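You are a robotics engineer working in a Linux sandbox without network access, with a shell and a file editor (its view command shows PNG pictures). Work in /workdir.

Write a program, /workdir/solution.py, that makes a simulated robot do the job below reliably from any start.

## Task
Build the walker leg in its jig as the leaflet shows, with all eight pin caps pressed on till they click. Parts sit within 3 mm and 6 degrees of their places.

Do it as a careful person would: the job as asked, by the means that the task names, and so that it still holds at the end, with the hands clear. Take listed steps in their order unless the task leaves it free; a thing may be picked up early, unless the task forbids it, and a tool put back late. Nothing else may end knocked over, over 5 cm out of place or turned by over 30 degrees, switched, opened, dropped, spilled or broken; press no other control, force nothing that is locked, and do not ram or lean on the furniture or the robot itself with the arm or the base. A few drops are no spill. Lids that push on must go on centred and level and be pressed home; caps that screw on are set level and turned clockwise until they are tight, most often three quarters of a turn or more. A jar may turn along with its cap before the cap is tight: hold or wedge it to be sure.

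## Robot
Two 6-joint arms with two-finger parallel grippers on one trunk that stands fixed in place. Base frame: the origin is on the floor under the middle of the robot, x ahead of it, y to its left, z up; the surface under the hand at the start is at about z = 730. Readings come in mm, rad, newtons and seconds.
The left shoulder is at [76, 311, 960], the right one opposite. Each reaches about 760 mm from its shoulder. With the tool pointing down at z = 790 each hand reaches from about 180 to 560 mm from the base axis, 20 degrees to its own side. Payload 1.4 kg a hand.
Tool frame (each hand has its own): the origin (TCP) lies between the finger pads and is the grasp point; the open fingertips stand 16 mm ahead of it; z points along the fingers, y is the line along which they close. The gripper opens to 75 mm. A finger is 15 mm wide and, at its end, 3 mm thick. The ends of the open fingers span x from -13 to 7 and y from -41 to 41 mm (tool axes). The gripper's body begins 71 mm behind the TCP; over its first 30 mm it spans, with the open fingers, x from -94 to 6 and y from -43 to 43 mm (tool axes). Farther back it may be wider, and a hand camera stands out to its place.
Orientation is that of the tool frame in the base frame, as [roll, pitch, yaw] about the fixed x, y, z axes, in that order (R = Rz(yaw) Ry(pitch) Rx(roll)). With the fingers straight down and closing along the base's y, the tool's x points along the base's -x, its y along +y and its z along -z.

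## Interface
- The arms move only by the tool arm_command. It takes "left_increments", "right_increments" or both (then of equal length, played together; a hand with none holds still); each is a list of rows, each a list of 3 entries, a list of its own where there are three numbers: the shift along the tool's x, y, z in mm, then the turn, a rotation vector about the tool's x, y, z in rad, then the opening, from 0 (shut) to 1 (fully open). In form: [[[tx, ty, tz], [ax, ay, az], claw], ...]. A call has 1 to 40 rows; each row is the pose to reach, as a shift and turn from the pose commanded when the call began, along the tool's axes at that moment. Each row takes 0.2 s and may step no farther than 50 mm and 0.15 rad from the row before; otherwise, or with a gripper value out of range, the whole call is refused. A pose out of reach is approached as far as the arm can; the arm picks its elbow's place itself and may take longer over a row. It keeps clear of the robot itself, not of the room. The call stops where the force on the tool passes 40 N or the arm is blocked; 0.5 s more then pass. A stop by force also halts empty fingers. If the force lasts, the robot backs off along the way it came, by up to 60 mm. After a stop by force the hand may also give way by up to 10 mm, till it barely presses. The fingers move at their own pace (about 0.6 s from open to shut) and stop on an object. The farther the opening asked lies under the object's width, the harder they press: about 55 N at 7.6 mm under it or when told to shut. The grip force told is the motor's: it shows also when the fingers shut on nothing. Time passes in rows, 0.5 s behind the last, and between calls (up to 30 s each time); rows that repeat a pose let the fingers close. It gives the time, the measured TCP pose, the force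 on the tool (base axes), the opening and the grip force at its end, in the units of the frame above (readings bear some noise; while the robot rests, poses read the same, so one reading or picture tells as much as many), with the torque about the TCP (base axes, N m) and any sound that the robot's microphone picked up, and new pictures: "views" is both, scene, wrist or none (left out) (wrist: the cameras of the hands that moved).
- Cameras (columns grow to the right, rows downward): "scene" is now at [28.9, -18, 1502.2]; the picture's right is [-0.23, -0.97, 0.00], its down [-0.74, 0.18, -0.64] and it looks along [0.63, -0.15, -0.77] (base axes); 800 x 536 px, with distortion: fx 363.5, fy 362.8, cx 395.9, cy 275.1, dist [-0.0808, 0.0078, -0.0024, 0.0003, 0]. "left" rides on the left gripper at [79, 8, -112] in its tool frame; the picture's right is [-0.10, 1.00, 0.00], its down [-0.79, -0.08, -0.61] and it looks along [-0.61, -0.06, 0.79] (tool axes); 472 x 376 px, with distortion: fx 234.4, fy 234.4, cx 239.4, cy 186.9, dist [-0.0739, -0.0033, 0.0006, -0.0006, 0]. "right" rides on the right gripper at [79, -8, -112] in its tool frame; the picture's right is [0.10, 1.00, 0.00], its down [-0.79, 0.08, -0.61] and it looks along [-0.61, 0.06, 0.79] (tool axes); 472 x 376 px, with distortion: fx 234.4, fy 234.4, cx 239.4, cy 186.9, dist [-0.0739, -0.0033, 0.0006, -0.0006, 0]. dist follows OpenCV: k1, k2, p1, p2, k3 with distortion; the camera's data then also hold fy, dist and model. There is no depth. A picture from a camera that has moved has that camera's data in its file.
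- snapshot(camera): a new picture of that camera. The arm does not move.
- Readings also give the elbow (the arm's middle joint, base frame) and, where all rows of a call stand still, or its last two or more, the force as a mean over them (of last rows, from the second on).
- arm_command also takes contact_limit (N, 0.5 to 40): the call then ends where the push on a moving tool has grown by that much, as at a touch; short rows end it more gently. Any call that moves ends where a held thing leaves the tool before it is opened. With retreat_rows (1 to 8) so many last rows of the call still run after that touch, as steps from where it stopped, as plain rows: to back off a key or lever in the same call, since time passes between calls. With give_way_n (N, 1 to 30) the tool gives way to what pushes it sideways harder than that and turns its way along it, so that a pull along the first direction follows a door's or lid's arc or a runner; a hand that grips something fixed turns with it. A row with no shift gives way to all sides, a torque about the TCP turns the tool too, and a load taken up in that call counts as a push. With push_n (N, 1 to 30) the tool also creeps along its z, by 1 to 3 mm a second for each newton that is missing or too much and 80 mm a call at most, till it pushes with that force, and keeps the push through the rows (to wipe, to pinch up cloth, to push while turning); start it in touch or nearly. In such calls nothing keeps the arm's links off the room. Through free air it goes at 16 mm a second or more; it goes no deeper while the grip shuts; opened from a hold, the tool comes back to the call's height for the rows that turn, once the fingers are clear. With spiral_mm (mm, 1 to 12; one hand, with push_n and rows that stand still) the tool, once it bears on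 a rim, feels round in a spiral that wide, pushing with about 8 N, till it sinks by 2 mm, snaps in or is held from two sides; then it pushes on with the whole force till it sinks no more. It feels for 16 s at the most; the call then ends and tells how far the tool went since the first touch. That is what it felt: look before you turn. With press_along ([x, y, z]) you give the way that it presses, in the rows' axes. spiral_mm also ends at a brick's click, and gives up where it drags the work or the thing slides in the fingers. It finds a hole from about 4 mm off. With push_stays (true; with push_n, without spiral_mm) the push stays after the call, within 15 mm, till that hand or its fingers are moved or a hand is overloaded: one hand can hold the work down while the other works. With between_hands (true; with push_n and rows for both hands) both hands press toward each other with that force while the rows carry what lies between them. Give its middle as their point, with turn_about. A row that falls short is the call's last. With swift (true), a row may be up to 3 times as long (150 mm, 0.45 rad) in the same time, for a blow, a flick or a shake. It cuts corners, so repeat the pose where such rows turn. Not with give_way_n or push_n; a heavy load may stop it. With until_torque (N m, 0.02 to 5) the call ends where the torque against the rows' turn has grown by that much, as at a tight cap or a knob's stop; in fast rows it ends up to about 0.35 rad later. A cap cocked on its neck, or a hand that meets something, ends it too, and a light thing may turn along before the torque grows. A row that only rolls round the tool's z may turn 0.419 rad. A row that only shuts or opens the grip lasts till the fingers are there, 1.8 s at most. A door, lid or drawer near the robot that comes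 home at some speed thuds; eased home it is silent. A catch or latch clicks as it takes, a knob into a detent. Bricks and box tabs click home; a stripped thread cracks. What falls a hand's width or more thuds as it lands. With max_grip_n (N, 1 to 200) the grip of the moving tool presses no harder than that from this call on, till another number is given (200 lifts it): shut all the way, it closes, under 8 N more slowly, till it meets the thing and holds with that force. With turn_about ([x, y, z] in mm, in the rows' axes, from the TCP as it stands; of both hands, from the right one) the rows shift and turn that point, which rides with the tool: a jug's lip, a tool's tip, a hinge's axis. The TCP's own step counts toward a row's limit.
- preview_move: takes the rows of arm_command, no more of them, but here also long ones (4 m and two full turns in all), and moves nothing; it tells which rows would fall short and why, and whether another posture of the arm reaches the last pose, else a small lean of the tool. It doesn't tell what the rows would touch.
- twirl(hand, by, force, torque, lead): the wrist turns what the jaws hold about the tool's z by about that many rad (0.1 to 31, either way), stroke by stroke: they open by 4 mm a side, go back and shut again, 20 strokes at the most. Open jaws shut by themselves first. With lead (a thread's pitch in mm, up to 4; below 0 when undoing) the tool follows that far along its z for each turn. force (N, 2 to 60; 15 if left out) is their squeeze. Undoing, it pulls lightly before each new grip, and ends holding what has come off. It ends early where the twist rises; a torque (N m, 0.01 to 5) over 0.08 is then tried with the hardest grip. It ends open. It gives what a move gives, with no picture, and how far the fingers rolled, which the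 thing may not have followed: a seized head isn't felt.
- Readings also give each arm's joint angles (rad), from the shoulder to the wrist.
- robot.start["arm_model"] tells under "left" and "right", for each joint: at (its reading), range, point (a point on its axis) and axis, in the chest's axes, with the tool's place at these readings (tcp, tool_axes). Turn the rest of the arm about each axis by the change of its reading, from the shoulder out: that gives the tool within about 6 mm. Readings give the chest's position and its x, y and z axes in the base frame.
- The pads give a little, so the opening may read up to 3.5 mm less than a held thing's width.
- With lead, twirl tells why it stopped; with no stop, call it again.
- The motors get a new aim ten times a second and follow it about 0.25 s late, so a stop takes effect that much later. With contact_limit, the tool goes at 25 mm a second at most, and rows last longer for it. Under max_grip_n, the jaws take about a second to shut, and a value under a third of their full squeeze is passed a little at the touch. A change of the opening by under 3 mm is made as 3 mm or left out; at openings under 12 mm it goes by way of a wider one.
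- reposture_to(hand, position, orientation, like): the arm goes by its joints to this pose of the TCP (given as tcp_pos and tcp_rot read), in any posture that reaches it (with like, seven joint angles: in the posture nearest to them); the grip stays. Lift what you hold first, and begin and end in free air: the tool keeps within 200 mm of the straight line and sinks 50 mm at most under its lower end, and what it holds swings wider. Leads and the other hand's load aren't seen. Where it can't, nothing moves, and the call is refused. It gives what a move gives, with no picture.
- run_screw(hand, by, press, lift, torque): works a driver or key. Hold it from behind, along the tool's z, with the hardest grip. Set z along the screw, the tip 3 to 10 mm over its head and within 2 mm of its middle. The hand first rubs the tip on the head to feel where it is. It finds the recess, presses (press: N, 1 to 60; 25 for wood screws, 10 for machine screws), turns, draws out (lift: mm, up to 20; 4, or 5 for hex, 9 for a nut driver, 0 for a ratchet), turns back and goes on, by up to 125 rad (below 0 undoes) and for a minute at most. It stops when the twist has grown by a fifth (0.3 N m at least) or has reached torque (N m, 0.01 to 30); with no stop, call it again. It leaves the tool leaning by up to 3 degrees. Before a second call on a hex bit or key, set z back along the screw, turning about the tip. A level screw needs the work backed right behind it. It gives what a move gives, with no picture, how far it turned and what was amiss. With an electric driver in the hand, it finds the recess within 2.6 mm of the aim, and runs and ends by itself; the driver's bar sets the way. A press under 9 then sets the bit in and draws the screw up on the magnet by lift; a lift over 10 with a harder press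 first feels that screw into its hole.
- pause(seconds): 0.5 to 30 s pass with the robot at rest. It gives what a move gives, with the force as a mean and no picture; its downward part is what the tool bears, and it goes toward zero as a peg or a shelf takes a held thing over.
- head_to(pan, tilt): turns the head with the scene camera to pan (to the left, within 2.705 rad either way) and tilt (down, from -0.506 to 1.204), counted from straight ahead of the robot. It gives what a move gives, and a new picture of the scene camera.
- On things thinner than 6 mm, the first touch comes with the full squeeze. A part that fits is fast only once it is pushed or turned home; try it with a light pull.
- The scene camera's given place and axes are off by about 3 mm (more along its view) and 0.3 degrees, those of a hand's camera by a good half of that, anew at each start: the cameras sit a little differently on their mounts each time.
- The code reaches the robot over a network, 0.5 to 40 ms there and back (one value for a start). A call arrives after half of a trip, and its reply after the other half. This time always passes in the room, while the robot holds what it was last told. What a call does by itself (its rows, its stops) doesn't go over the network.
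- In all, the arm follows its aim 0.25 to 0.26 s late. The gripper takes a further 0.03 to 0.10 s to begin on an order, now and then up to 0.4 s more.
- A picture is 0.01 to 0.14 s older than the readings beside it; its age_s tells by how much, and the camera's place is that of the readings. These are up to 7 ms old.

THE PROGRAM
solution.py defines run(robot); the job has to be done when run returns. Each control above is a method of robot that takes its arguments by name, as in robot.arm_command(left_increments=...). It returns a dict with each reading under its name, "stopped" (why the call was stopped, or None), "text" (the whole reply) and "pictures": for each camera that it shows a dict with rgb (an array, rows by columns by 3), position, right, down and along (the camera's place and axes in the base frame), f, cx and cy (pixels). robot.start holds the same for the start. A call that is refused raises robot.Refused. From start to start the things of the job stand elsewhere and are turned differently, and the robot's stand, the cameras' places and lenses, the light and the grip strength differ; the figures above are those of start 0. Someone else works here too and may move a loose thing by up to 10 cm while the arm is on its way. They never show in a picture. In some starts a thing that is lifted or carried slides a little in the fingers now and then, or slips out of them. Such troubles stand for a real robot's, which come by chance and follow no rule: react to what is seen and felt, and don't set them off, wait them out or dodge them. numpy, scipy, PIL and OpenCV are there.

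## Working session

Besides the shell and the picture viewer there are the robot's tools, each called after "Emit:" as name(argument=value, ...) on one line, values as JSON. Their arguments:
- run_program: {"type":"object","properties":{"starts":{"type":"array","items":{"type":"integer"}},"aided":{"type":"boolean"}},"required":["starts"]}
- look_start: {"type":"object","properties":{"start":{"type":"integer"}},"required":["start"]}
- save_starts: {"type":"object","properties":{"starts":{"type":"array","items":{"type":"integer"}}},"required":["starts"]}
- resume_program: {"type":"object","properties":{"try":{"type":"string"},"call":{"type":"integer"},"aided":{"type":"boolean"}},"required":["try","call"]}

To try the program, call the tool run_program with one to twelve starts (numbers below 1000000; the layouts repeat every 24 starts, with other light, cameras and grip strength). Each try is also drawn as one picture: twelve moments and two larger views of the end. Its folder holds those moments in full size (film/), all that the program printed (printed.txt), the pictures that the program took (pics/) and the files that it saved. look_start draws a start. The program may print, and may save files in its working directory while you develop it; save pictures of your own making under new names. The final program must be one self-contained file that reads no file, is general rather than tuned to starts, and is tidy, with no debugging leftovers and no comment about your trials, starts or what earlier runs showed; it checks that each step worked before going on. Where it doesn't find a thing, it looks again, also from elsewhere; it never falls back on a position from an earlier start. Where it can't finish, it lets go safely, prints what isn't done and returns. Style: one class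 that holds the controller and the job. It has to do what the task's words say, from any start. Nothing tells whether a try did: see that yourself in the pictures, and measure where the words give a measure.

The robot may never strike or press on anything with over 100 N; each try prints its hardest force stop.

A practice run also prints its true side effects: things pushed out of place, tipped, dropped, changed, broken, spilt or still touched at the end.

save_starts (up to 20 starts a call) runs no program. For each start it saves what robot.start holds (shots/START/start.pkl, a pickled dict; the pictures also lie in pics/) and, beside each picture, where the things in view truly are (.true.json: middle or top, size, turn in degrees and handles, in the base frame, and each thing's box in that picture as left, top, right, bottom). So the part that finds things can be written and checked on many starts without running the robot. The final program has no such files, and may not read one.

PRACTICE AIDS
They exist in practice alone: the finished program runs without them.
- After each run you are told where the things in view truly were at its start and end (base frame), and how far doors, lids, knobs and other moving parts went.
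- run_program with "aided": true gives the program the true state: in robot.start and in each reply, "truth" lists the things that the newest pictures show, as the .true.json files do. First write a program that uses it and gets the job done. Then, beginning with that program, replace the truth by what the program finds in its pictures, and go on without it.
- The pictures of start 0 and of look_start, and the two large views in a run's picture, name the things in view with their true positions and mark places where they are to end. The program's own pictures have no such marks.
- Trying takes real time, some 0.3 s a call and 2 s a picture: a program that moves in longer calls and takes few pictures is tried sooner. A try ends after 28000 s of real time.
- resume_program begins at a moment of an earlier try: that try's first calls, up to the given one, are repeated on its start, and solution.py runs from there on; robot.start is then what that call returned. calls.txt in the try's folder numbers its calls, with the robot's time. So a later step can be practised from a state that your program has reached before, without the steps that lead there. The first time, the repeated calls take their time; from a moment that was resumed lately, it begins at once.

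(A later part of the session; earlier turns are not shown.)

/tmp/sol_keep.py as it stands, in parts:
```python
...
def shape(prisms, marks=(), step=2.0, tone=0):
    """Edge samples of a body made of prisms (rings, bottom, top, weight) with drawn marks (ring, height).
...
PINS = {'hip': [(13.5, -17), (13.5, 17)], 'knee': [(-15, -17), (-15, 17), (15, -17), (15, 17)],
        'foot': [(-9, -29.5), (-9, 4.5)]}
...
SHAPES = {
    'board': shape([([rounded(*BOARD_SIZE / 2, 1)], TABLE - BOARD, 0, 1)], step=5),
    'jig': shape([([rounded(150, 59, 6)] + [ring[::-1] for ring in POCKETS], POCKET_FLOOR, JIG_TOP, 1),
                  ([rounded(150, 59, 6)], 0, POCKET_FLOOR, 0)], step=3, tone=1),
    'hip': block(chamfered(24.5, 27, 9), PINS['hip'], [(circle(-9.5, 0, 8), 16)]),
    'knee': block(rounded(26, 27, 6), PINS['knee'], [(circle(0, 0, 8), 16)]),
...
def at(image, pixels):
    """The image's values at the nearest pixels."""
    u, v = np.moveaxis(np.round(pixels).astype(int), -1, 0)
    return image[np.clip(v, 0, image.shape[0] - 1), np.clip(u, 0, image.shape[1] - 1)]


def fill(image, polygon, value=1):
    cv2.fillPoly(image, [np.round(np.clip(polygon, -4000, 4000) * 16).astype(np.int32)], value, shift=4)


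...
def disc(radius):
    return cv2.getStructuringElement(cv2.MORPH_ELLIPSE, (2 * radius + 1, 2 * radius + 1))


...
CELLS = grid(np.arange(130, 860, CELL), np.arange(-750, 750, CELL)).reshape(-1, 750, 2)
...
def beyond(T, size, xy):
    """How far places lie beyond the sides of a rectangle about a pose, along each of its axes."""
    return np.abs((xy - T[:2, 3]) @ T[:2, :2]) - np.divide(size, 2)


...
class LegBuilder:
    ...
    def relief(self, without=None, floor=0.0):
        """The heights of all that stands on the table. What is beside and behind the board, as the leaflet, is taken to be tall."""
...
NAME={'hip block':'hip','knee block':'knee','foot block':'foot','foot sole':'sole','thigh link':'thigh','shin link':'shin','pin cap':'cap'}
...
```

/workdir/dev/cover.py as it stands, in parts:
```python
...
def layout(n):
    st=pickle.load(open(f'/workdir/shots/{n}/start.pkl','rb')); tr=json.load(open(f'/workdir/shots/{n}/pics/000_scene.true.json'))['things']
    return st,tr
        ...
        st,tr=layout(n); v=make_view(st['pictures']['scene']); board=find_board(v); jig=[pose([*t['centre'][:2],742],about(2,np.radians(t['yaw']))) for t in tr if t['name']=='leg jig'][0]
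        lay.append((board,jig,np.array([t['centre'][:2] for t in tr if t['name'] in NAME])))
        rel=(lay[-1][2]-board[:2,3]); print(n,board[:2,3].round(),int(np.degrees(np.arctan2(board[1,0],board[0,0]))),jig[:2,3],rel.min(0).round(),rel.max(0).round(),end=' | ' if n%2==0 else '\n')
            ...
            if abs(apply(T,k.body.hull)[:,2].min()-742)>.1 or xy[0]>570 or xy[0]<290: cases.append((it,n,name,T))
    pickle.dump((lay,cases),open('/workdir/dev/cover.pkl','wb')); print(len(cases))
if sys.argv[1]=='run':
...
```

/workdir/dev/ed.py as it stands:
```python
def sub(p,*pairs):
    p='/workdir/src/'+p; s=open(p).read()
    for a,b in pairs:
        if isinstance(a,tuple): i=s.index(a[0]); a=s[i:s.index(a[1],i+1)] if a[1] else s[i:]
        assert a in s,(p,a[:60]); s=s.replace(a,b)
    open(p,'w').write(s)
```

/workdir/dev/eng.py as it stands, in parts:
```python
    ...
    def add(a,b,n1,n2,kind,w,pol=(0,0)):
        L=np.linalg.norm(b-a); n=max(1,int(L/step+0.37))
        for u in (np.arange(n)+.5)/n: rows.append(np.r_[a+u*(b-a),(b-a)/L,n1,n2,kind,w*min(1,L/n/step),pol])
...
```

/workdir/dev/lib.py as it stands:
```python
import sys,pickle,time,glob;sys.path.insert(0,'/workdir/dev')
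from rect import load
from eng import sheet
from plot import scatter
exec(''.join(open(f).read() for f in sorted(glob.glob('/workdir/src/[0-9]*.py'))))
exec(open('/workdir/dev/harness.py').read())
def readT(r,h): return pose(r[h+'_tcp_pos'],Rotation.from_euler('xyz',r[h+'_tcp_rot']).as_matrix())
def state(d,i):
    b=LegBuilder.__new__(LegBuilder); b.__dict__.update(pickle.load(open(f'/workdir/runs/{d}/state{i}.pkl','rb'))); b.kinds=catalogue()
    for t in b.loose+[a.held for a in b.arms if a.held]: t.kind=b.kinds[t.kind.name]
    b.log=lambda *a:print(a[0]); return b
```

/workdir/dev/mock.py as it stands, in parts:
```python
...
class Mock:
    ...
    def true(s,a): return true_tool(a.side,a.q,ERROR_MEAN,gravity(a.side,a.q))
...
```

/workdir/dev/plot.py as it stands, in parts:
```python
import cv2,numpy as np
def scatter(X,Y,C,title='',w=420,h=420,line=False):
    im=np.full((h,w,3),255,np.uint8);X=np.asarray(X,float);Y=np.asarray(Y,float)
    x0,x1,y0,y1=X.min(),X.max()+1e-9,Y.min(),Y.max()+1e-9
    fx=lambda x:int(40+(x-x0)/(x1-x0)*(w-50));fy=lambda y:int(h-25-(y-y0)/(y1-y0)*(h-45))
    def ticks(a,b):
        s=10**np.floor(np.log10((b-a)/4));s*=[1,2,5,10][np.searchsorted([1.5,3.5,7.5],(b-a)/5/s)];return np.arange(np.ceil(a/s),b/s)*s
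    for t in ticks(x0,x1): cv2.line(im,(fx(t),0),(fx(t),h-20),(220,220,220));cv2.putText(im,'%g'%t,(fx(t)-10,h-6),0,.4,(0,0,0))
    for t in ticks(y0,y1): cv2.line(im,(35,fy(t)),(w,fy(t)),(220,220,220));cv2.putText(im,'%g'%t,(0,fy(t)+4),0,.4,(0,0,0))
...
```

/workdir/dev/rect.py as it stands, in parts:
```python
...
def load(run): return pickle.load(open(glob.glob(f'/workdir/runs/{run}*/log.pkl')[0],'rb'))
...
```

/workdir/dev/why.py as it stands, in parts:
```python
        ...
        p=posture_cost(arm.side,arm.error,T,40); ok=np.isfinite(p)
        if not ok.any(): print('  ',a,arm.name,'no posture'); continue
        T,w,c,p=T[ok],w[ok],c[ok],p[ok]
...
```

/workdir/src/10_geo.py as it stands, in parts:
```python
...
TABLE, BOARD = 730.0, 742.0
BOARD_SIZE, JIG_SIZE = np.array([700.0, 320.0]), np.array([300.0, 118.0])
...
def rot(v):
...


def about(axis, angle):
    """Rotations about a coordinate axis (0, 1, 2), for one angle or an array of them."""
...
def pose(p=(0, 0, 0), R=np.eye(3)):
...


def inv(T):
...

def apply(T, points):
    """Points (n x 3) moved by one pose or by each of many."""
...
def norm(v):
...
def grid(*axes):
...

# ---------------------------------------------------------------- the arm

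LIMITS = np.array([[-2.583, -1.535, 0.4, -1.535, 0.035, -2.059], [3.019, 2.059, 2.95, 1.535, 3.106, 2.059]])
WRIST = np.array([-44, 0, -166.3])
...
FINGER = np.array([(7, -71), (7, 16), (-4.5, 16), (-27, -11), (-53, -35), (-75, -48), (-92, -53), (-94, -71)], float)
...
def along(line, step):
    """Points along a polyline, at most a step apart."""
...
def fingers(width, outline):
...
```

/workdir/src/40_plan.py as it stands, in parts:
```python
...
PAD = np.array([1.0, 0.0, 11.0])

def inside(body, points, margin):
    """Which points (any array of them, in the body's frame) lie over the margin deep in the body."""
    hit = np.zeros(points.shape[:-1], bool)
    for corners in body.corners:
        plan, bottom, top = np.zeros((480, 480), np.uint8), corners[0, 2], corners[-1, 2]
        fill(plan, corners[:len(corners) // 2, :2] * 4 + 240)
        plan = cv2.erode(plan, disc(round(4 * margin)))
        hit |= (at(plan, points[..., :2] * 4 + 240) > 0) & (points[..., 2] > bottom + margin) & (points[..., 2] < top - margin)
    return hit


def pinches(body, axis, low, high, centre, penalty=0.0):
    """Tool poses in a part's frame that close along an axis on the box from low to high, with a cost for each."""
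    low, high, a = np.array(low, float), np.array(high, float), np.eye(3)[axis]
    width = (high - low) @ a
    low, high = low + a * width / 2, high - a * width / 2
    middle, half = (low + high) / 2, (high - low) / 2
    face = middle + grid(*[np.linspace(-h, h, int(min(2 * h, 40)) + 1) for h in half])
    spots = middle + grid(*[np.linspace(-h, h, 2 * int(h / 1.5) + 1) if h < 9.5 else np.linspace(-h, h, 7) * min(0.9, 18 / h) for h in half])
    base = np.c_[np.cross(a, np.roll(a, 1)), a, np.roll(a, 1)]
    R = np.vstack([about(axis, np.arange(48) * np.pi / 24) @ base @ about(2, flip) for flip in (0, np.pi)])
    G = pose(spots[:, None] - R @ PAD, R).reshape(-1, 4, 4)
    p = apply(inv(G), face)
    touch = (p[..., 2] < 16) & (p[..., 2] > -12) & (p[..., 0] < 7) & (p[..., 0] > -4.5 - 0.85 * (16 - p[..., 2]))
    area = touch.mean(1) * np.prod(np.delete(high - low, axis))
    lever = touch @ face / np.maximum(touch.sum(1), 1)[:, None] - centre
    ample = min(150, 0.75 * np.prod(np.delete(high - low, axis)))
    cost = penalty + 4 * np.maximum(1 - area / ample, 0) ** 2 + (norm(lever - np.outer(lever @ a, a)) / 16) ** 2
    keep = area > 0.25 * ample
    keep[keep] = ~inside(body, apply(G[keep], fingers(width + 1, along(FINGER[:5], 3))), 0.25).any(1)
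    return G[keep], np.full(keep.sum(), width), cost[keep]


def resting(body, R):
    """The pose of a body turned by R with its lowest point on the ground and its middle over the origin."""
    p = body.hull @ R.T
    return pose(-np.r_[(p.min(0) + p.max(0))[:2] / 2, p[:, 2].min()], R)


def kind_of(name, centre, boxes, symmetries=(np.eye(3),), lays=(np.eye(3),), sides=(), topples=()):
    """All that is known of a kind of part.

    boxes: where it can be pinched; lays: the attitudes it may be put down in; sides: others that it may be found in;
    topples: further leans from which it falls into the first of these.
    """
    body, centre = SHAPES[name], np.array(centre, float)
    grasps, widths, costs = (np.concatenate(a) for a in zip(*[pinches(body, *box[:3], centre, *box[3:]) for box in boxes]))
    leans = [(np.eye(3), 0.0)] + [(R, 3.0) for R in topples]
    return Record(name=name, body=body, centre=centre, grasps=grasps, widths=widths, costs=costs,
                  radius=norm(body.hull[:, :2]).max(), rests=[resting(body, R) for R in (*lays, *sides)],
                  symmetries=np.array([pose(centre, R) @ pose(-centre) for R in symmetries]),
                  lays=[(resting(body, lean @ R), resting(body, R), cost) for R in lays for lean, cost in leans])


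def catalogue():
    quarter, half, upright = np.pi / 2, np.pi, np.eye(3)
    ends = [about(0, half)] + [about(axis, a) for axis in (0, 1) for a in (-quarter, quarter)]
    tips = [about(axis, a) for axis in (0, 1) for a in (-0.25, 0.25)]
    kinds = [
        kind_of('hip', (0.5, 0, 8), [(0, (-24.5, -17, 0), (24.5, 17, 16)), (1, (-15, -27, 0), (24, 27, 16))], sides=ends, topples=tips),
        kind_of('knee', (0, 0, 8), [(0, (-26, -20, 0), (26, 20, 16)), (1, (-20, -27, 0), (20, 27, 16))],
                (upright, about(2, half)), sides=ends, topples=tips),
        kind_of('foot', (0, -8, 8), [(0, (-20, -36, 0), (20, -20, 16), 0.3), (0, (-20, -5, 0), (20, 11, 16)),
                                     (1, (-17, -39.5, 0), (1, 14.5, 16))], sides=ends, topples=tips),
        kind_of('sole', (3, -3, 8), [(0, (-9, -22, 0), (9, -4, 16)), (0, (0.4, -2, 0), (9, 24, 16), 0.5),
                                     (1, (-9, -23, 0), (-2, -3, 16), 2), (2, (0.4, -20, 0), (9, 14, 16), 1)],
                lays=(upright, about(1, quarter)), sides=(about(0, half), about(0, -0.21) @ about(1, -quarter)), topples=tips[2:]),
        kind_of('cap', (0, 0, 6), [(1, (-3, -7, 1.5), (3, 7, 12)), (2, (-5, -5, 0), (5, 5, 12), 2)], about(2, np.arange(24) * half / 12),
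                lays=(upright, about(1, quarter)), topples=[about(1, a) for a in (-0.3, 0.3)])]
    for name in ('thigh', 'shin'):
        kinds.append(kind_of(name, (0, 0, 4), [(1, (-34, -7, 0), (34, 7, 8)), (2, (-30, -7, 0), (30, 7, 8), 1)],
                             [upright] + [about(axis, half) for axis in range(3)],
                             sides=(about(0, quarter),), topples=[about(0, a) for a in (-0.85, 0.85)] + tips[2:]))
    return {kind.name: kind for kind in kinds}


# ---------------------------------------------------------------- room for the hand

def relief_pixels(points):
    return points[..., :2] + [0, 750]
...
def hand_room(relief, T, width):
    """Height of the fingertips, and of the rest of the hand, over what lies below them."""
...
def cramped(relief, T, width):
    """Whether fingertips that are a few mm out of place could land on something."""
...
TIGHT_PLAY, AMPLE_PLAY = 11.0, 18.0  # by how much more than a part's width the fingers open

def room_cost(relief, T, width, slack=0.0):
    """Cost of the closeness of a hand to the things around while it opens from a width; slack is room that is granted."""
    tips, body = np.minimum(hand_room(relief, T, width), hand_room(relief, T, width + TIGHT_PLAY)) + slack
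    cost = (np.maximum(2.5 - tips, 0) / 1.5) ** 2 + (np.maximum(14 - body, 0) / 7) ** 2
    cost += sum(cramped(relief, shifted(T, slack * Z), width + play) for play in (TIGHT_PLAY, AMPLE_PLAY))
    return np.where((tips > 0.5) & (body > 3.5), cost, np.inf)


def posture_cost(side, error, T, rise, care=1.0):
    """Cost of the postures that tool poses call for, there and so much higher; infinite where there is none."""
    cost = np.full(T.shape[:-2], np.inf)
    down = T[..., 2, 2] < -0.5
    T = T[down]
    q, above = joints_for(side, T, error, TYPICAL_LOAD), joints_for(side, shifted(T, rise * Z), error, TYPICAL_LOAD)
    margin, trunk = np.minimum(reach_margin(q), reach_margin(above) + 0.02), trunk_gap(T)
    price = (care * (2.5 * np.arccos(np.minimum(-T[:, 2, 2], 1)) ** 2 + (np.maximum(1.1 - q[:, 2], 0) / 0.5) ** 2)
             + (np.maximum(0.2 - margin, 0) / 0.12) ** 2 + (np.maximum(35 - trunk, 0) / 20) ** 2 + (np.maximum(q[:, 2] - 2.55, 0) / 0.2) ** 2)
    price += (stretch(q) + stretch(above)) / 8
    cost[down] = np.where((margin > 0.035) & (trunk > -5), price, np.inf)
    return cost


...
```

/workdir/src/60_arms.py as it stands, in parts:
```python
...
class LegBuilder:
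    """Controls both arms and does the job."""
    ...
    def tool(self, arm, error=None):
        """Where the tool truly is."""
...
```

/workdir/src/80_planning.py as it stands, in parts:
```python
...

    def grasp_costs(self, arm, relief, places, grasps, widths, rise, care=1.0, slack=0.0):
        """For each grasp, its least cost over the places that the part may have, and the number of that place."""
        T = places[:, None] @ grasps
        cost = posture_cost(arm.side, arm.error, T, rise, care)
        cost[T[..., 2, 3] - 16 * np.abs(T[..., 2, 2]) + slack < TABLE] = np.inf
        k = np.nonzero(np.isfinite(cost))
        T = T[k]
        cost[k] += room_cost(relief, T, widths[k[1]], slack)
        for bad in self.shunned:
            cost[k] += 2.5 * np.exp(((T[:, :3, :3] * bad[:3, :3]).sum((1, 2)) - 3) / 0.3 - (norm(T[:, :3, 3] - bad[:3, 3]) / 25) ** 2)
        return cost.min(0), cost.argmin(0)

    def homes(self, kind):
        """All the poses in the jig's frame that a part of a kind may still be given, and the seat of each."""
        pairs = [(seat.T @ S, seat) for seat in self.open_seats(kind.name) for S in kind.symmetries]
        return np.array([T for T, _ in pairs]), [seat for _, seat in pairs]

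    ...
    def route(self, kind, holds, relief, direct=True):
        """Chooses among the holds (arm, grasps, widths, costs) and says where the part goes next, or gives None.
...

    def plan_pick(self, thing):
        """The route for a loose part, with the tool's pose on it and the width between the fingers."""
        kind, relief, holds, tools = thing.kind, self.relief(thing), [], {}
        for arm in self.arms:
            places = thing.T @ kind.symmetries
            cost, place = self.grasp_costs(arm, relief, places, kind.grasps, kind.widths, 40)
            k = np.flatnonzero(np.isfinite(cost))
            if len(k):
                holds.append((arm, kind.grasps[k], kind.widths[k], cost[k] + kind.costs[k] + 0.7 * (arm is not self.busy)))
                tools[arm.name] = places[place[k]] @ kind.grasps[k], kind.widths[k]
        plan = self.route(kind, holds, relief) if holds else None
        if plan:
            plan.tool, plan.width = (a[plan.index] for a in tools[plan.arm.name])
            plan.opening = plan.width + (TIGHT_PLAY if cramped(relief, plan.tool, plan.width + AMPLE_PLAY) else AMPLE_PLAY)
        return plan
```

```bash
cd /workdir && sed -i "s/        lay.append((board,jig,np.array/        if board is None: board=pose(jig[:3,3]+[38,2,0],about(2,np.pi\/2))\n        lay.append((board,jig,np.array/" dev/cover.py && python3 dev/cover.py gen | tail -5 && export OMP_NUM_THREADS=1 OPENBLAS_NUM_THREADS=1 && (python3 dev/cover.py run 0 a & python3 dev/cover.py run 1 a; wait) && python3 dev/cover.py show a 35
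```

```text
16 [431.  13.] 90 [392.   8.] [-174. -371.] [106. 369.] | 17 [480.  60.] 90 [442.  58.] [-169. -328.] [175. 368.]
18 [478. -31.] 90 [442. -42.] [-157. -330.] [160. 351.] | 19 [482. -40.] 90 [442. -42.] [-167. -359.] [171. 345.]
20 [530. -40.] 90 [492. -42.] [-177. -366.] [183. 314.] | 21 [476.  14.] 90 [442.   8.] [-168. -374.] [172. 330.]
22 [ 382. -138.] 90 [ 256. -134.] [-103. -372.] [194. 365.] | 23 [426.   8.] 90 [392.   8.] [-154. -335.] [173. 335.]
660
660 none 51 >35 51 >25 52 lays 111 time 0.7 max 7.6
layouts with none: 35 of 100
18 cap(394,367,736) t90 y48 e5:inf; 39 cap(605,253,736) t90 y163 e17:inf; 517 cap(610,-99,736) t90 y157 e17:inf; 532 cap(618,326,730) t0 y-30 e8:inf; 462 cap(647,321,730) t0 y85 e11:inf; 86 cap(648,10,730) t0 y-144 e12:inf; 271 cap(650,-35,730) t0 y47 e10:inf; 560 cap(652,-35,730) t0 y-27 e10:inf; 301 cap(663,318,730) t0 y-25 e8:inf; 221 cap(667,-63,736) t90 y143 e23:inf; 463 cap(700,-9,730) t0 y-4 e10:inf; 615 cap(703,-136,730) t0 y59 e13:inf; 652 cap(704,-28,730) t0 y-45 e8:inf; 136 cap(704,-49,730) t0 y108 e14:inf; 656 cap(730,-101,730) t0 y52 e34:inf; 500 foot(693,-37,742) t17 y65 e-2:inf; 295 knee(702,-127,738) t14 y150 e12:inf; 217 shin(589,20,742) t0 y74 e-54:inf; 279 shin(598,206,742) t0 y75 e-39:inf; 133 shin(603,-60,742) t0 y-78 e-86:inf; 236 shin(611,-8,742) t0 y-105 e-28:inf; 438 shin(632,12,742) t0 y130 e-7:inf; 593 shin(635,20,742) t0 y177 e-4:inf; 502 shin(639,74,742) t0 y74 e-56:inf; 460 shin(642,-210,742) t0 y111 e-47:inf; 636 shin(645,-27,740) t22 y-65 e4:inf; 245 shin(645,295,738) t18 y-63 e9:inf; 140 shin(649,353,738) t13 y-48 e13:inf; 278 shin(658,-31,730) t0 y84 e20:inf; 606 shin(669,-107,736) t12 y123 e26:inf; 25 shin(674,-150,742) t0 y120 e-21:inf; 299 shin(695,-35,740) t12 y4 e5:inf; 54 thigh(541,67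,737) t30 y81 e7:inf; 538 thigh(546,-142,730) t0 y87 e9:inf; 326 thigh(573,-33,742) t0 y-73 e-64:inf; 139 thigh(580,52,742) t0 y-99 e-55:inf; 287 thigh(580,-170,742) t0 y-80 e-62:inf; 488 thigh(581,71,742) t0 y68 e-59:inf; 60 thigh(598,-181,737) t21 y-69 e10:inf; 534 thigh(602,294,730) t0 y-83 e12:inf; 131 thigh(605,-253,742) t0 y92 e-84:inf; 413 thigh(621,-212,742) t0 y-100 e-14:inf; 307 thigh(629,-38,742) t0 y-99 e-6:inf; 77 thigh(654,-133,736) t24 y103 e12:inf; 327 thigh(657,-188,736) t14 y57 e19:inf; 23 thigh(658,322,738) t26 y-16 e6:inf; 70 thigh(659,-39,737) t90 y-85 e17:inf; 612 thigh(678,-229,742) t0 y78 e-11:inf; 298 thigh(687,103,742) t0 y-80 e-2:inf; 336 thigh(691,-321,742) t0 y-45 e-4:inf; 337 thigh(713,-169,738) t12 y-36 e17:inf
```

```bash
cd /workdir && cat > dev/cov1.py <<'EOF'
import sys; ids=[int(a) for a in sys.argv[1:]]; sys.argv[1:]=['x']
exec(open('/workdir/dev/cover.py').read())
lay,cases=pickle.load(open('/workdir/dev/cover.pkl','rb')); b=LegBuilder(Record(start=layout(0)[0])); b.log=lambda *a:0
def setup(i):
    it,n,name,T=cases[i]; b.board,b.jig=lay[n][:2]; b.bare=(beyond(b.board,BOARD_SIZE,CELLS).max(-1)<-2)
    order=list(dict.fromkeys(s.name for s in b.seats))
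    for s in b.seats: s.filled=order.index(s.name)<order.index(name)
    b.built=[(SHAPES['jig'],np.eye(4))]+[(SHAPES[s.name],s.T) for s in b.seats if s.filled]
    k=b.kinds[name]; t=Record(kind=k,name=name,T=T,xy=apply(T,[k.centre])[0,:2],merit=.8); b.loose=[t]; return t
for i in ids:
    t=setup(i); k=t.kind; rel=b.relief(t); print(i,t.name,t.T[:3,3].round(),'board',b.board[:2,3].round())
    for arm in b.arms:
        T=((t.T@k.symmetries)[:,None]@k.grasps); w=np.broadcast_to(k.widths,T.shape[:2]).ravel(); c=np.broadcast_to(k.costs,T.shape[:2]).ravel(); T=T.reshape(-1,4,4)
        p=posture_cost(arm.side,arm.error,T,40); ok=np.isfinite(p)
        if not ok.any(): print('  ',arm.name,'no posture'); continue
        T,w,c,p=T[ok],w[ok],c[ok],p[ok]
        tips,body=np.minimum(hand_room(rel,T,w),hand_room(rel,T,w+TIGHT_PLAY)); r=room_cost(rel,T,w); tot=r+p+c; j=tot.argmin() if np.isfinite(tot).any() else np.minimum(tips,body-3).argmax()
        print('  ',arm.name,'postures',ok.sum(),'tips ok',(tips>.5).sum(),'body ok',(body>3.5).sum(),'both',np.isfinite(r).sum(),'best %.1f (p %.1f r %.1f c %.1f) w %.0f lean %.0f tips %.1f body %.1f'%(tot[j],p[j],r[j],c[j],w[j],np.degrees(np.arccos(-T[j,2,2])),tips[j],body[j]),(T[j,:3,0]).round(2))
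EOF
python3 dev/cov1.py 326 133 593 656 532 39 18 500 295 54
```

```text
326 thigh [574. -34. 742.] board [478.  12.]
   left postures 450 tips ok 0 body ok 244 both 0 best inf (p 1.5 r inf c 2.9) w 14 lean 38 tips 0.4 body 29.3 [-0.23  0.76 -0.61]
   right no posture
133 shin [604. -61. 742.] board [530. -40.]
   left postures 150 tips ok 0 body ok 0 both 0 best inf (p 3.6 r inf c 2.8) w 14 lean 52 tips 0.2 body -8.6 [-0.13  0.6  -0.79]
   right no posture
593 shin [636.  20. 742.] board [480.  60.]
   left postures 445 tips ok 99 body ok 20 both 0 best inf (p 5.1 r inf c 1.7) w 14 lean 38 tips 0.4 body 8.9 [-0.79  0.04 -0.61]
   right postures 305 tips ok 67 body ok 0 both 0 best inf (p 7.5 r inf c 1.7) w 14 lean 45 tips 0.2 body -15.2 [-0.71  0.03 -0.71]
656 cap [ 731. -101.  730.] board [536. -34.]
   left no posture
   right postures 278 tips ok 120 body ok 0 both 0 best inf (p 9.8 r inf c 0.5) w 14 lean 52 tips 4.2 body 1.4 [-0.6  -0.08 -0.79]
532 cap [618. 326. 730.] board [480. -32.]
   left postures 4751 tips ok 0 body ok 2448 both 0 best inf (p 5.3 r inf c 0.4) w 14 lean 45 tips -0.1 body 20.5 [-0.18 -0.68 -0.71]
   right no posture
39 cap [606. 253. 737.] board [428. -83.]
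   left postures 10929 tips ok 32 body ok 1872 both 0 best inf (p 1.5 r inf c 0.3) w 14 lean 45 tips 0.2 body 18.3 [-0.68  0.21 -0.71]
   right no posture
18 cap [394. 368. 737.] board [478.  12.]
   left postures 28159 tips ok 0 body ok 13252 both 0 best inf (p 0.5 r inf c 0.6) w 14 lean 27 tips -0.7 body 23.1 [-0.54 -0.76 -0.37]
   right no posture
500 foot [694. -37. 743.] board [536. -34.]
   left postures 118 tips ok 69 body ok 0 both 0 best inf (p 3.8 r inf c 3.3) w 40 lean 60 tips 9.9 body -20.1 [-0.51  0.11 -0.85]
   right no posture
295 knee [ 702. -127.  739.] board [530. -40.]
   left no posture
   right no posture
54 thigh [542.  67. 737.] board [374.  64.]
   left postures 2016 tips ok 0 body ok 24 both 0 best inf (p 2.7 r inf c 3.5) w 8 lean 59 tips -8.6 body 1.6 [-0.04 -1.    0.03]
   right postures 1468 tips ok 0 body ok 12 both 0 best inf (p 2.7 r inf c 3.5) w 8 lean 59 tips -8.6 body 1.6 [-0.04 -1.    0.03]
```

```bash
cd /workdir && python3 - <<'EOF'
exec(open('/workdir/dev/lib.py').read())
lay,cases=pickle.load(open('/workdir/dev/cover.pkl','rb'))
d=np.concatenate([np.minimum(norm(l[2]-[60,300]),norm(l[2]-[60,-300])) for l in lay]); print(len(d),np.sort(d)[::-1][:24].round())
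d=np.array([min(norm(c[3][:2,3]-[60,300]),norm(c[3][:2,3]-[60,-300])) for c in cases]); print([(t,(d>t).sum()/100) for t in (600,620,640,660,680,700)])
K=catalogue(); print({k:len(v.grasps) for k,v in K.items()})
import json
for n in range(24):
    tr=json.load(open(f'/workdir/shots/{n}/pics/000_scene.true.json'))['things']
    for t in tr:
        if t['name'] in NAME:
            e=beyond(lay[n][0],BOARD_SIZE,np.array(t['centre'][:2]))
            if t['foot_top_z'][0]<739: print(n,NAME[t['name']],'e%d%s t%d'%(e.max(),'sb'[e.argmax()] if t['centre'][0]>lay[n][0][0,3] else 'sf'[e.argmax()],t['tilt']),end='; ')
EOF
```

```text
359 [686. 664. 658. 654. 647. 646. 633. 629. 627. 624. 611. 608. 608. 605. 601. 600. 599. 598. 595. 590. 590. 589. 589. 585.]
[(600, np.float64(1.13)), (620, np.float64(0.62)), (640, np.float64(0.38)), (660, np.float64(0.17)), (680, np.float64(0.06)), (700, np.float64(0.01))]
{'hip': 14779, 'knee': 14779, 'foot': 29489, 'sole': 23208, 'cap': 8064, 'thigh': 9408, 'shin': 9408}
0 knee e7b t24; 1 cap e6f t0; 2 hip e5b t24; 2 foot e17f t33; 2 shin e-2b t15; 2 cap e24s t0; 3 knee e7b t21; 3 foot e2f t21; 3 cap e6f t0; 4 hip e24s t16; 4 cap e13f t0; 4 cap e16s t0; 5 thigh e10s t12; 6 hip e8s t19; 6 foot e12b t24; 6 thigh e29f t180; 7 hip e11s t15; 7 knee e6s t18; 7 sole e15f t90; 7 shin e14f t23; 7 cap e11b t0; 8 knee e13s t15; 8 shin e24b t180; 9 knee e13b t17; 9 sole e16b t90; 10 shin e6s t14; 10 cap e18s t0; 10 cap e15s t0; 10 cap e20s t0; 11 hip e15s t16; 11 shin e12s t28; 11 cap e10b t0; 12 shin e13f t90; 12 cap e7s t0; 13 hip e17s t17; 14 thigh e14s t19; 14 shin e16b t0; 14 cap e13b t0; 14 cap e17b t0; 15 hip e11s t18; 16 knee e18s t13; 16 thigh e13f t0; 16 shin e-2s t16; 16 cap e9f t0; 16 cap e21s t0; 17 hip e18s t19; 17 thigh e6f t21; 17 cap e15b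 t0; 17 cap e8f t0; 18 hip e1s t18; 19 foot e11b t28; 19 shin e8f t29; 19 cap e10f t0; 20 foot e22b t25; 20 shin e17f t90; 20 cap e16s t0; 21 shin e8f t90; 21 shin e12b t31; 21 cap e24s t0; 22 hip e15s t16; 22 cap e22s t0; 22 cap e34b t86; 23 knee e12b t20; 23 thigh e8b t29; 
```

```bash
cd /workdir && cat > /tmp/e.py <<'EOF'
exec(open('/workdir/dev/ed.py').read())
sub('40_plan.py',
(("def inside(","def resting("),'''def inside(body, points, margin):
    """Which points (any array of them, in the body's frame) lie over the margin deep in the body."""
    hit = np.zeros(points.shape[:-1], bool)
    for corners in body.corners:
        plan, bottom, top = np.zeros((480, 480), np.uint8), corners[0, 2], corners[-1, 2]
        fill(plan, corners[:len(corners) // 2, :2] * 4 + 240)
        plan = (cv2.erode if margin > 0 else cv2.dilate)(plan, disc(round(4 * abs(margin))))
        hit |= (at(plan, points[..., :2] * 4 + 240) > 0) & (points[..., 2] > bottom + margin) & (points[..., 2] < top - margin)
    return hit


def pinches(body, centre, axis, low, high, penalty=0.0):
    """Tool poses in a part's frame that close along an axis on the box from low to high, with widths and costs."""
    low, high, a = np.array(low, float), np.array(high, float), np.eye(3)[axis]
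    width = (high - low) @ a
    low, high = low + a * width / 2, high - a * width / 2
    middle, half = (low + high) / 2, (high - low) / 2
    face = middle + grid(*[np.linspace(-h, h, int(min(2 * h, 40)) + 1) for h in half])
    steps = [np.arange(-int(h / 1.5 + 1.4), h / 1.5 + 1.4) * 1.5 * (h > 0) if h < 9.5 else np.linspace(-h, h, 7) * min(0.9, 28 / h) for h in half]
    spots = middle + grid(*map(np.unique, steps))
    base = np.c_[np.cross(a, np.roll(a, 1)), a, np.roll(a, 1)]
    R = np.vstack([about(axis, np.arange(48) * np.pi / 24) @ base @ about(2, flip) for flip in (0, np.pi)])
    G = pose(spots[:, None] - R @ PAD, R).reshape(-1, 4, 4)
    p = apply(inv(G), face)
    touch = (p[..., 2] < 16) & (p[..., 2] > -12) & (p[..., 0] < 7) & (p[..., 0] > -4.5 - 0.85 * (16 - p[..., 2]))
    area = touch.mean(1) * np.prod(np.delete(high - low, axis))
    lever = touch @ face / np.maximum(touch.sum(1), 1)[:, None] - centre
    ample = min(150, 0.75 * np.prod(np.delete(high - low, axis)))
    cost = penalty + 4 * np.maximum(1 - area / ample, 0) ** 2 + (norm(lever - np.outer(lever @ a, a)) / 16) ** 2
    G, cost = G[area > 0.25 * ample], cost[area > 0.25 * ample]
    hits, grazes = (inside(body, apply(G, fingers(width + play, along(FINGER[:5], 3))), margin).any(1) for play, margin in ((1, 0.25), (11, -2.5)))
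    return G[~hits], np.full((~hits).sum(), width), (cost + 3 * grazes)[~hits]


def askew(grasps, widths, costs):
    """Makeshift grasps, good only for moving a part: those on narrow places, with the fingers square to them or not."""
    k = np.flatnonzero((widths < 21) & (grasps[:, :3, 2] * 7 % 1 > -1).all(1))
    skews = np.vstack([np.zeros(3)] + [size * about(1, np.arange(8) * np.pi / 4) @ X for size in (0.2, 0.4)])
    turned = [grasps[k] @ pose(PAD, rot(skew)) @ pose(-PAD) for skew in skews]
    sizes = np.repeat(norm(skews), len(k))
    return np.vstack(turned), np.tile(widths[k], len(skews)) + 12 * sizes, np.tile(costs[k], len(skews)) + 4 + 25 * sizes ** 2


'''),
(("def kind_of(","# ---------------------------------------------------------------- room"),'''def kind_of(name, centre, boxes, symmetries=(np.eye(3),), lays=(np.eye(3),), sides=(), topples=()):
    """All that is known of a kind of part.

    boxes: where it can be pinched; lays: the attitudes it may be put down in; sides: others that it may be found in;
    topples: further leans from which it falls into the first of these.
    """
    def all_pinches(boxes):
        return [np.concatenate(a) for a in zip(*[pinches(body, centre, *box) for box in boxes])]

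    body, centre = SHAPES[name], np.array(centre, float)
    pins = [(axis, (x - 3, y - 3, 17), (x + 3, y + 3, 30)) for x, y in PINS.get(name, [])[:2] for axis in (0, 1)]
    grasps, widths, costs = all_pinches(boxes)
    return Record(name=name, body=body, centre=centre, grasps=grasps, widths=widths, costs=costs,
                  narrow=all_pinches(pins) if pins else (grasps, widths, costs),
                  radius=norm(body.hull[:, :2]).max(), rests=[resting(body, R) for R in (*lays, *sides)],
                  symmetries=np.array([pose(centre, R) @ pose(-centre) for R in symmetries]),
                  lays=[(resting(body, R), resting(body, R), 0.0) for R in lays] + [(resting(body, R), resting(body, lays[0]), 3.0) for R in topples])


def catalogue():
    quarter, half, upright = np.pi / 2, np.pi, np.eye(3)
    block = dict(lays=[upright] + [about(axis, a) for axis in (0, 1) for a in (-quarter, quarter)], sides=[about(0, half)],
                 topples=[about(axis, a) for axis in (0, 1) for a in (-0.5, -0.25, 0.25, 0.5)])
    kinds = [
        kind_of('hip', (0.5, 0, 8), [(0, (-24.5, -17, 0), (24.5, 17, 16)), (1, (-15, -27, 0), (24, 27, 16))], **block),
        kind_of('knee', (0, 0, 8), [(0, (-26, -20, 0), (26, 20, 16)), (1, (-20, -27, 0), (20, 27, 16))], (upright, about(2, half)), **block),
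        kind_of('foot', (0, -8, 8), [(0, (-20, -36, 0), (20, -20, 16), 0.3), (0, (-20, -5, 0), (20, 11, 16)),
                                     (1, (-17, -39.5, 0), (1, 14.5, 16))], **block),
        kind_of('sole', (3, -3, 8), [(0, (-9, -22, 0), (9, -4, 16)), (0, (0.4, -2, 0), (9, 38, 16), 0.5),
                                     (1, (-9, -23, 0), (-2, -3, 16), 2), (2, (0.4, -36, 0), (9, 36, 16), 1)],
                lays=(upright, about(1, quarter)), sides=(about(0, half), about(0, -0.21) @ about(1, -quarter)),
                topples=[about(1, a) for a in (-0.8, -0.4, 0.35)] + [about(0, a) for a in (-0.25, 0.25)]),
        kind_of('cap', (0, 0, 6), [(1, (-3, -7, 1.5), (3, 7, 12)), (2, (-5, -5, 0), (5, 5, 12), 2)], about(2, np.arange(24) * half / 12),
                lays=(upright, about(1, quarter)), topples=[about(axis, a) for axis in (0, 1) for a in (-0.3, 0.3)])]
    for name in ('thigh', 'shin'):
        kinds.append(kind_of(name, (0, 0, 4), [(1, (-36, -7, 0), (36, 7, 8)), (2, (-30, -7, 0), (30, 7, 8), 1)],
                             [upright] + [about(axis, half) for axis in range(3)], sides=(about(0, quarter),),
                             topples=[about(0, a) for a in (-0.85, -0.4, 0.4, 0.85)] + [about(1, a) for a in (-0.25, 0.25)]))
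    return {kind.name: kind for kind in kinds}


'''),
("k = np.flatnonzero((widths < 21) & (grasps[:, :3, 2] * 7 % 1 > -1).all(1))","k = np.flatnonzero(widths < 21)"),
)
sub('80_planning.py',
(("    def plan_pick(",None),'''    def plan_pick(self, thing):
        """The route for a loose part, with the tool's pose on it and the width between the fingers."""
        kind, relief, best = thing.kind, self.relief(thing), None
        for makeshift in (False, True):
            if best and best.cost < 22:
                break
            grasps, widths, costs = askew(*kind.narrow) if makeshift else (kind.grasps, kind.widths, kind.costs)
            places, holds, tools = thing.T @ kind.symmetries, [], {}
            for arm in self.arms:
                cost, place = self.grasp_costs(arm, relief, places, grasps, widths, 40, slack=1.0 * makeshift)
                k = np.flatnonzero(np.isfinite(cost))
                if len(k):
                    holds.append((arm, grasps[k], widths[k], cost[k] + costs[k] + 0.7 * (arm is not self.busy)))
                    tools[arm.name] = places[place[k]] @ grasps[k], widths[k]
            plan = self.route(kind, holds, relief, not makeshift) if holds else None
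            if plan and not (best and best.cost < plan.cost):
                best, plan.makeshift = plan, makeshift
                plan.tool, plan.width = (a[plan.index] for a in tools[plan.arm.name])
                plan.opening = plan.width + (TIGHT_PLAY if cramped(relief, plan.tool, plan.width + AMPLE_PLAY) else AMPLE_PLAY)
        return best
'''))
EOF
python3 /tmp/e.py; export OMP_NUM_THREADS=1 OPENBLAS_NUM_THREADS=1; python3 - <<'EOF'
exec(open('/workdir/dev/lib.py').read())
t=time.time();K=catalogue(); print({k:(len(v.grasps),len(v.narrow[0])) for k,v in K.items()},time.time()-t)
EOF
(python3 dev/cover.py run 0 b a & python3 dev/cover.py run 1 b a; wait) && python3 dev/cover.py show b 35; free -g | head -2
```

```text
{'hip': (17279, 7658), 'knee': (17313, 7638), 'foot': (39323, 7691), 'sole': (32559, 32559), 'cap': (13761, 13761), 'thigh': (14323, 14323), 'shin': (14323, 14323)} 9.298295259475708
52 none 9 >35 9 >25 17 lays 38 time 5.6 max 27.6
layouts with none: 9 of 100
463 cap(700,-9,730) t0 y-4 e10:inf; 652 cap(704,-28,730) t0 y-45 e8:inf; 136 cap(704,-49,730) t0 y108 e14:inf; 502 shin(639,74,742) t0 y74 e-56:inf; 278 shin(658,-31,730) t0 y84 e20:inf; 25 shin(674,-150,742) t0 y120 e-21:inf; 54 thigh(541,67,737) t30 y81 e7:inf; 538 thigh(546,-142,730) t0 y87 e9:inf; 77 thigh(654,-133,736) t24 y103 e12:inf
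               total        used        free      shared  buff/cache   available
Mem:               3           0           3           0           0           3
```

```bash
cd /workdir && cat > /tmp/e.py <<'EOF'
exec(open('/workdir/dev/ed.py').read())
sub('40_plan.py',
(("def pinches(","def resting("),'''def pinches(body, centre, skew, axis, low, high, penalty=0.0):
    """Tool poses in a part's frame that close along an axis, or skew to it, on the box from low to high; with widths and costs."""
    low, high, a = np.array(low, float), np.array(high, float), np.eye(3)[axis]
    width = (high - low) @ a
    middle, half = (low + high) / 2, (high - low) / 2 * (1 - a)
    face = middle + grid(*[np.linspace(-h, h, int(min(2 * h, 30)) + 1) for h in half])
    steps = [np.linspace(-h, h, 7) * min(0.9, 28 / h) if h > 9.5 else 1.5 * (h > 0) * np.arange(-int(h / 1.5 + 1.4), h / 1.5 + 1.4) for h in half]
    spots = middle + grid(*map(np.unique, steps))
    base = np.c_[np.cross(a, np.roll(a, 1)), a, np.roll(a, 1)]
    R = np.vstack([about(axis, np.arange(48) * np.pi / 24) @ base @ about(2, flip) @ rot(skew) for flip in (0, np.pi)])
    G, touch = pose(spots[:, None] - R @ PAD, R).reshape(-1, 4, 4), True
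    for side in (-0.5, 0.5):
        x, z = (np.float32(G[:, :3, i]) @ np.float32(face + side * width * a).T - np.float32(inv(G)[:, i, 3:] * -1) for i in (0, 2))
        touch = touch & (z < 16) & (z > -12) & (x < 7) & (x > -4.5 - 0.85 * (16 - z))
    whole = np.prod(2 * np.delete(half, axis))
    share = touch.mean(1) * whole / min(150, 0.75 * whole)
    lever = touch @ face / np.maximum(touch.sum(1), 1)[:, None] - centre
    cost = penalty + 4 * np.maximum(1 - share, 0) ** 2 + (norm(np.cross(lever, a)) / 16) ** 2 + 25 * skew @ skew
    enough, width = share > (0.13 if skew.any() else 0.25), width + 12 * norm(skew)
    G, cost = G[enough], cost[enough]
    hits, grazes = (inside(body, apply(G, fingers(width + play, along(FINGER[:5], 3))), margin).any(1) for play, margin in ((1, 0.25), (11, -2.5)))
    return G[~hits], np.full((~hits).sum(), width), (cost + 3 * grazes)[~hits]


def all_pinches(body, centre, boxes, skews=np.zeros((1, 3))):
    return [np.concatenate(a) for a in zip(*[pinches(body, centre, skew, *box) for box in boxes for skew in skews])]


def makeshifts(kind):
    """Grasps that are good only for moving a part: on a pin or another narrow place, with the fingers square to it or not."""
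    if kind.makeshifts is None:
        pins = [(axis, (x - 3, y - 3, 17), (x + 3, y + 3, 30)) for x, y in PINS.get(kind.name, [])[:2] for axis in (0, 1)]
        skews = np.vstack([np.zeros(3)] + [size * about(1, np.arange(8) * np.pi / 4) @ X for size in (0.2, 0.4)])
        kind.makeshifts = [a[::len(kind.symmetries) // 12 + 1] for a in all_pinches(kind.body, kind.centre, pins or kind.boxes, skews)]
    return kind.makeshifts


'''),
("- np.float32(inv(G)[:, i, 3:] * -1) for","+ np.float32(inv(G)[:, i, 3:]) for"),
(("    def all_pinches(boxes):","                  radius=norm"),'''    body, centre = SHAPES[name], np.array(centre, float)
    grasps, widths, costs = all_pinches(body, centre, boxes)
    return Record(name=name, body=body, centre=centre, boxes=boxes, grasps=grasps, widths=widths, costs=costs, makeshifts=None,
'''),
(("def room_cost(","    cost = (np.maximum(2.5"),'''def room_cost(relief, T, width, slack=0.0, press=0.0):
    """Cost of the closeness of a hand to the things around while it opens from a width.

    slack is room that is granted, and press is how far the arm may yield where the open fingertips touch.
    """
    tips, body = np.minimum(hand_room(relief, T, width), np.add(hand_room(relief, T, width + TIGHT_PLAY), press)) + slack
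'''))
sub('80_planning.py',
(("    def grasp_costs(","    def homes("),'''    def grasp_costs(self, arm, relief, places, grasps, widths, rise, care=1.0, slack=0.0, press=0.0):
        """For each grasp, its least cost over the places that the part may have, and the number of that place."""
        costs = np.full((len(places), len(grasps)), np.inf)
        pairs = np.argwhere(places[:, 2, :3] @ grasps[:, :3, 2].T < -0.5)
        for batch in np.array_split(pairs, len(pairs) // 10000 + 1):
            T = places[batch[:, 0]] @ grasps[batch[:, 1]]
            cost = posture_cost(arm.side, arm.error, T, rise, care)
            keep = np.isfinite(cost) & (apply(T, [(1, 0, 16)])[:, 0, 2] + slack > TABLE)
            (i, j), T, cost = batch[keep].T, T[keep], cost[keep]
            for bad in self.shunned:
                cost += 2.5 * np.exp(((T[:, :3, :3] * bad[:3, :3]).sum((1, 2)) - 3) / 0.3 - (norm(T[:, :3, 3] - bad[:3, 3]) / 25) ** 2)
            costs[i, j] = cost + room_cost(relief, T, widths[j], slack, press)
        return costs.min(0), costs.argmin(0)

'''),
("askew(*kind.narrow) if","makeshifts(kind) if"),
("slack=1.0 * makeshift)","press=3.0 * makeshift)"),
("cost[k] + costs[k] + 0.7 *","cost[k] + costs[k] + 4 * makeshift + 0.7 *"),
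)
EOF
python3 /tmp/e.py; export OMP_NUM_THREADS=1 OPENBLAS_NUM_THREADS=1; python3 - <<'EOF'
exec(open('/workdir/dev/lib.py').read())
import resource
t=time.time();K=catalogue(); print({k:len(v.grasps) for k,v in K.items()},time.time()-t)
for k in ('hip','sole','cap','shin'): t=time.time(); print(k,len(makeshifts(K[k])[0]),time.time()-t)
print(resource.getrusage(0).ru_maxrss/1e3)
EOF
(python3 dev/cover.py run 0 b a & python3 dev/cover.py run 1 b a; wait) && python3 dev/cover.py show b 35
```

```text
{'hip': 17292, 'knee': 17320, 'foot': 39313, 'sole': 32578, 'cap': 13760, 'thigh': 14356, 'shin': 14356} 7.560110330581665
hip 104439 18.75972294807434
sole 219818 13.980911254882812
cap 74292 5.377982139587402
shin 105876 5.982320785522461
554.072
52 none 8 >35 9 >25 19 lays 38 time 5.7 max 46.1
layouts with none: 8 of 100
463 cap(700,-9,730) t0 y-4 e10:inf; 652 cap(704,-28,730) t0 y-45 e8:inf; 136 cap(704,-49,730) t0 y108 e14:inf; 278 shin(658,-31,730) t0 y84 e20:inf; 606 shin(669,-107,736) t12 y123 e26:36; 25 shin(674,-150,742) t0 y120 e-21:inf; 54 thigh(541,67,737) t30 y81 e7:inf; 538 thigh(546,-142,730) t0 y87 e9:inf; 77 thigh(654,-133,736) t24 y103 e12:inf
```

```bash
cd /workdir && export OMP_NUM_THREADS=1 OPENBLAS_NUM_THREADS=1; cat > /tmp/mem.py <<'EOF'
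exec(open('/workdir/dev/lib.py').read())
import resource
m=lambda: int(resource.getrusage(0).ru_maxrss/1e3)
print(m());t=time.time();K=catalogue(); print({k:len(v.grasps) for k,v in K.items()},time.time()-t,m())
for k in ('shin','cap','hip','sole'): t=time.time(); print(k,len(makeshifts(K[k])[0]),time.time()-t,m())
EOF
python3 /tmp/mem.py; cat > /tmp/e.py <<'EOF'
exec(open('/workdir/dev/ed.py').read())
sub('40_plan.py',
(("def inside(","def all_pinches("),'''def inside(body, T, points, margin):
    """For each pose in the body's frame, whether any of the points moved by it lies over the margin deep in the body."""
    hit = np.zeros(len(T), bool)
    for corners in body.corners:
        plan, bottom, top = np.zeros((480, 480), np.uint8), corners[0, 2], corners[-1, 2]
        fill(plan, corners[:len(corners) // 2, :2] * 4 + 240)
        plan = (cv2.erode if margin > 0 else cv2.dilate)(plan, disc(round(4 * abs(margin))))
        for k in batches(np.arange(len(T)), 2000):
            p = apply(T[k], points)
            hit[k] |= ((at(plan, p[..., :2] * 4 + 240) > 0) & (p[..., 2] > bottom + margin) & (p[..., 2] < top - margin)).any(1)
    return hit


def pinches(body, centre, skew, axis, low, high, penalty=0.0):
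    """Tool poses in a part's frame that close along an axis, or skew to it, on the box from low to high; with widths and costs."""
    low, high, a = np.array(low, float), np.array(high, float), np.eye(3)[axis]
    width, middle, half = (high - low) @ a, (low + high) / 2, (high - low) / 2 * (1 - a)
    face = middle + grid(*[np.linspace(-h, h, int(min(2 * h, 30)) + 1) for h in half])
    whole = np.prod(2 * np.delete(half, axis))
    steps = [np.linspace(-h, h, 7) * min(0.9, 28 / h) if h > 9.5 else 1.5 * (h > 0) * np.arange(-int(h / 1.5 + 1.4), h / 1.5 + 1.4) for h in half]
    base = np.c_[np.cross(a, np.roll(a, 1)), a, np.roll(a, 1)]
    R = np.vstack([about(axis, np.arange(48) * np.pi / 24) @ base @ about(2, flip) @ rot(skew) for flip in (0, np.pi)])
    grasps, costs = [], []
    for spot in middle + grid(*map(np.unique, steps)):
        G = pose(spot - R @ PAD, R)
        x, _, z = np.moveaxis([apply(inv(G), face + side * width * a) for side in (-0.5, 0.5)], -1, 0)
        touch = ((z < 16) & (z > -12) & (x < 7) & (x > -4.5 - 0.85 * (16 - z))).all(0)
        share = touch.mean(1) * whole / min(150, 0.75 * whole)
        lever = touch @ face / np.maximum(touch.sum(1), 1)[:, None] - centre
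        enough = share > (0.13 if skew.any() else 0.25)
        grasps.append(G[enough])
        costs.append((4 * np.maximum(1 - share, 0) ** 2 + (norm(np.cross(lever, a)) / 16) ** 2)[enough])
    G, width = np.vstack(grasps), width + 12 * norm(skew)
    hits, grazes = (inside(body, G, fingers(width + play, along(FINGER[:5], 3)), margin) for play, margin in ((1, 0.25), (11, -2.5)))
    return G[~hits], np.full((~hits).sum(), width), (np.concatenate(costs) + penalty + 3 * grazes + 25 * skew @ skew)[~hits]


'''))
sub('10_geo.py',
("""

# ---------------------------------------------------------------- the arm""","""

def batches(rows, size):
    return np.array_split(rows, len(rows) // size + 1)


# ---------------------------------------------------------------- the arm"""))
sub('80_planning.py',
("""        pairs = np.argwhere(places[:, 2, :3] @ grasps[:, :3, 2].T < -0.5)
        for batch in np.array_split(pairs, len(pairs) // 10000 + 1):""","""        for batch in batches(np.argwhere(places[:, 2, :3] @ grasps[:, :3, 2].T < -0.5), 5000):"""))
EOF
python3 /tmp/e.py; python3 /tmp/mem.py
```

```text
99
{'hip': 17292, 'knee': 17320, 'foot': 39313, 'sole': 32578, 'cap': 13760, 'thigh': 14356, 'shin': 14356} 5.5301291942596436 498
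shin 105876 4.726298809051514 498
cap 74292 5.3973095417022705 498
hip 104439 21.946192502975464 498
sole 219818 16.15388560295105 620
99
{'hip': 17295, 'knee': 17321, 'foot': 39322, 'sole': 32580, 'cap': 13761, 'thigh': 14362, 'shin': 14362} 6.365610361099243 163
shin 105882 6.353043794631958 171
cap 74293 4.186965465545654 204
hip 104439 21.34625744819641 227
sole 219820 15.864559888839722 250
```

```bash
cd /workdir && export OMP_NUM_THREADS=1 OPENBLAS_NUM_THREADS=1; sed -i 's/for size in (0.2, 0.4)\])/for size in (0.2, 0.4, 0.6)])/' src/40_plan.py; (python3 dev/cover.py run 0 c b & python3 dev/cover.py run 1 c b; wait) && python3 dev/cover.py show c 25; python3 - <<'EOF'
exec(open('/workdir/dev/lib.py').read())
for d,i,name in (('020_start31',114,'sole'),('020_start38',217,'shin'),('020_start43',87,'foot'),('020_start43',102,'foot'),('020_start33',182,'sole')):
    b=state(d,i); b.shunned=[]; t=max((t for t in b.loose if t.name==name),key=lambda t:t.merit); t0=time.time(); p=b.plan_pick(t)
    print(d,name,t.T[:3,3].round(),p and ('%.1f'%p.cost,p.arm.name,p.makeshift,p.width,p.seat is not None,'lean %.0f'%np.degrees(np.arccos(-p.tool[2,2])),p.tool[:3,1].round(2),p.place[:3,2].round(2)),'%.0fs'%(time.time()-t0))
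EOF
```

```text
19 none 7 >35 8 >25 19 lays 19 time 6.2 max 21.9
layouts with none: 7 of 100
463 cap(700,-9,730) t0 y-4 e10:inf; 652 cap(704,-28,730) t0 y-45 e8:inf; 136 cap(704,-49,730) t0 y108 e14:38; 656 cap(730,-101,730) t0 y52 e34:30; 502 shin(639,74,742) t0 y74 e-56:30; 636 shin(645,-27,740) t22 y-65 e4:28; 245 shin(645,295,738) t18 y-63 e9:26; 278 shin(658,-31,730) t0 y84 e20:inf; 606 shin(669,-107,736) t12 y123 e26:31; 25 shin(674,-150,742) t0 y120 e-21:inf; 299 shin(695,-35,740) t12 y4 e5:30; 54 thigh(541,67,737) t30 y81 e7:inf; 538 thigh(546,-142,730) t0 y87 e9:inf; 60 thigh(598,-181,737) t21 y-69 e10:26; 77 thigh(654,-133,736) t24 y103 e12:inf; 70 thigh(659,-39,737) t90 y-85 e17:30; 612 thigh(678,-229,742) t0 y78 e-11:27; 298 thigh(687,103,742) t0 y-80 e-2:35; 337 thigh(713,-169,738) t12 y-36 e17:29
020_start31 sole [264. -68. 738.] ('15.0', 'right', False, np.float64(16.0), False, 'lean 3', array([-1.  ,  0.06,  0.  ]), array([-0.36,  0.62,  0.7 ])) 2s
020_start38 shin [608. -41. 729.] None 9s
020_start43 foot [645.  18. 739.] ('22.1', 'left', True, np.float64(8.4), False, 'lean 48', array([ 0.09,  0.99, -0.1 ]), array([0.46, 0.12, 0.88])) 29s
020_start43 foot [645.  19. 740.] ('19.6', 'left', True, np.float64(8.4), False, 'lean 48', array([ 0.09,  0.99, -0.11]), array([ 0.42, -0.24,  0.88])) 29s
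020_start33 sole [ 606. -227.  738.] ('20.0', 'right', True, np.float64(18.4), False, 'lean 9', array([ 0.98, -0.16,  0.15]), array([ 0.72, -0.  ,  0.7 ])) 19s
```

```bash
cd /workdir && grep -n "cap \[57\|cap \[58" runs/020_start46/dbg.txt | cut -c1-150 | tail -12; grep -A8 "PICK cap \[57" runs/020_start46/dbg.txt | cut -c1-120 | head -24; python3 - <<'EOF'
import pickle,cv2,numpy as np
L=pickle.load(open('/workdir/runs/006_start22/log.pkl','rb'))
print(type(L),len(L), [(i,L[i][0],list((L[i][2].get('pictures') or {}))) for i in range(64,min(74,len(L)))])
EOF
```

```text
<class 'list'> 74 [(64, 'arm_command', ['right']), (65, 'arm_command', ['right']), (66, 'arm_command', ['right']), (67, 'arm_command', ['right']), (68, 'arm_command', ['right']), (69, 'arm_command', ['right']), (70, 'arm_command', ['right']), (71, 'arm_command', ['right']), (72, 'arm_command', ['right']), (73, 'arm_command', [])]
```

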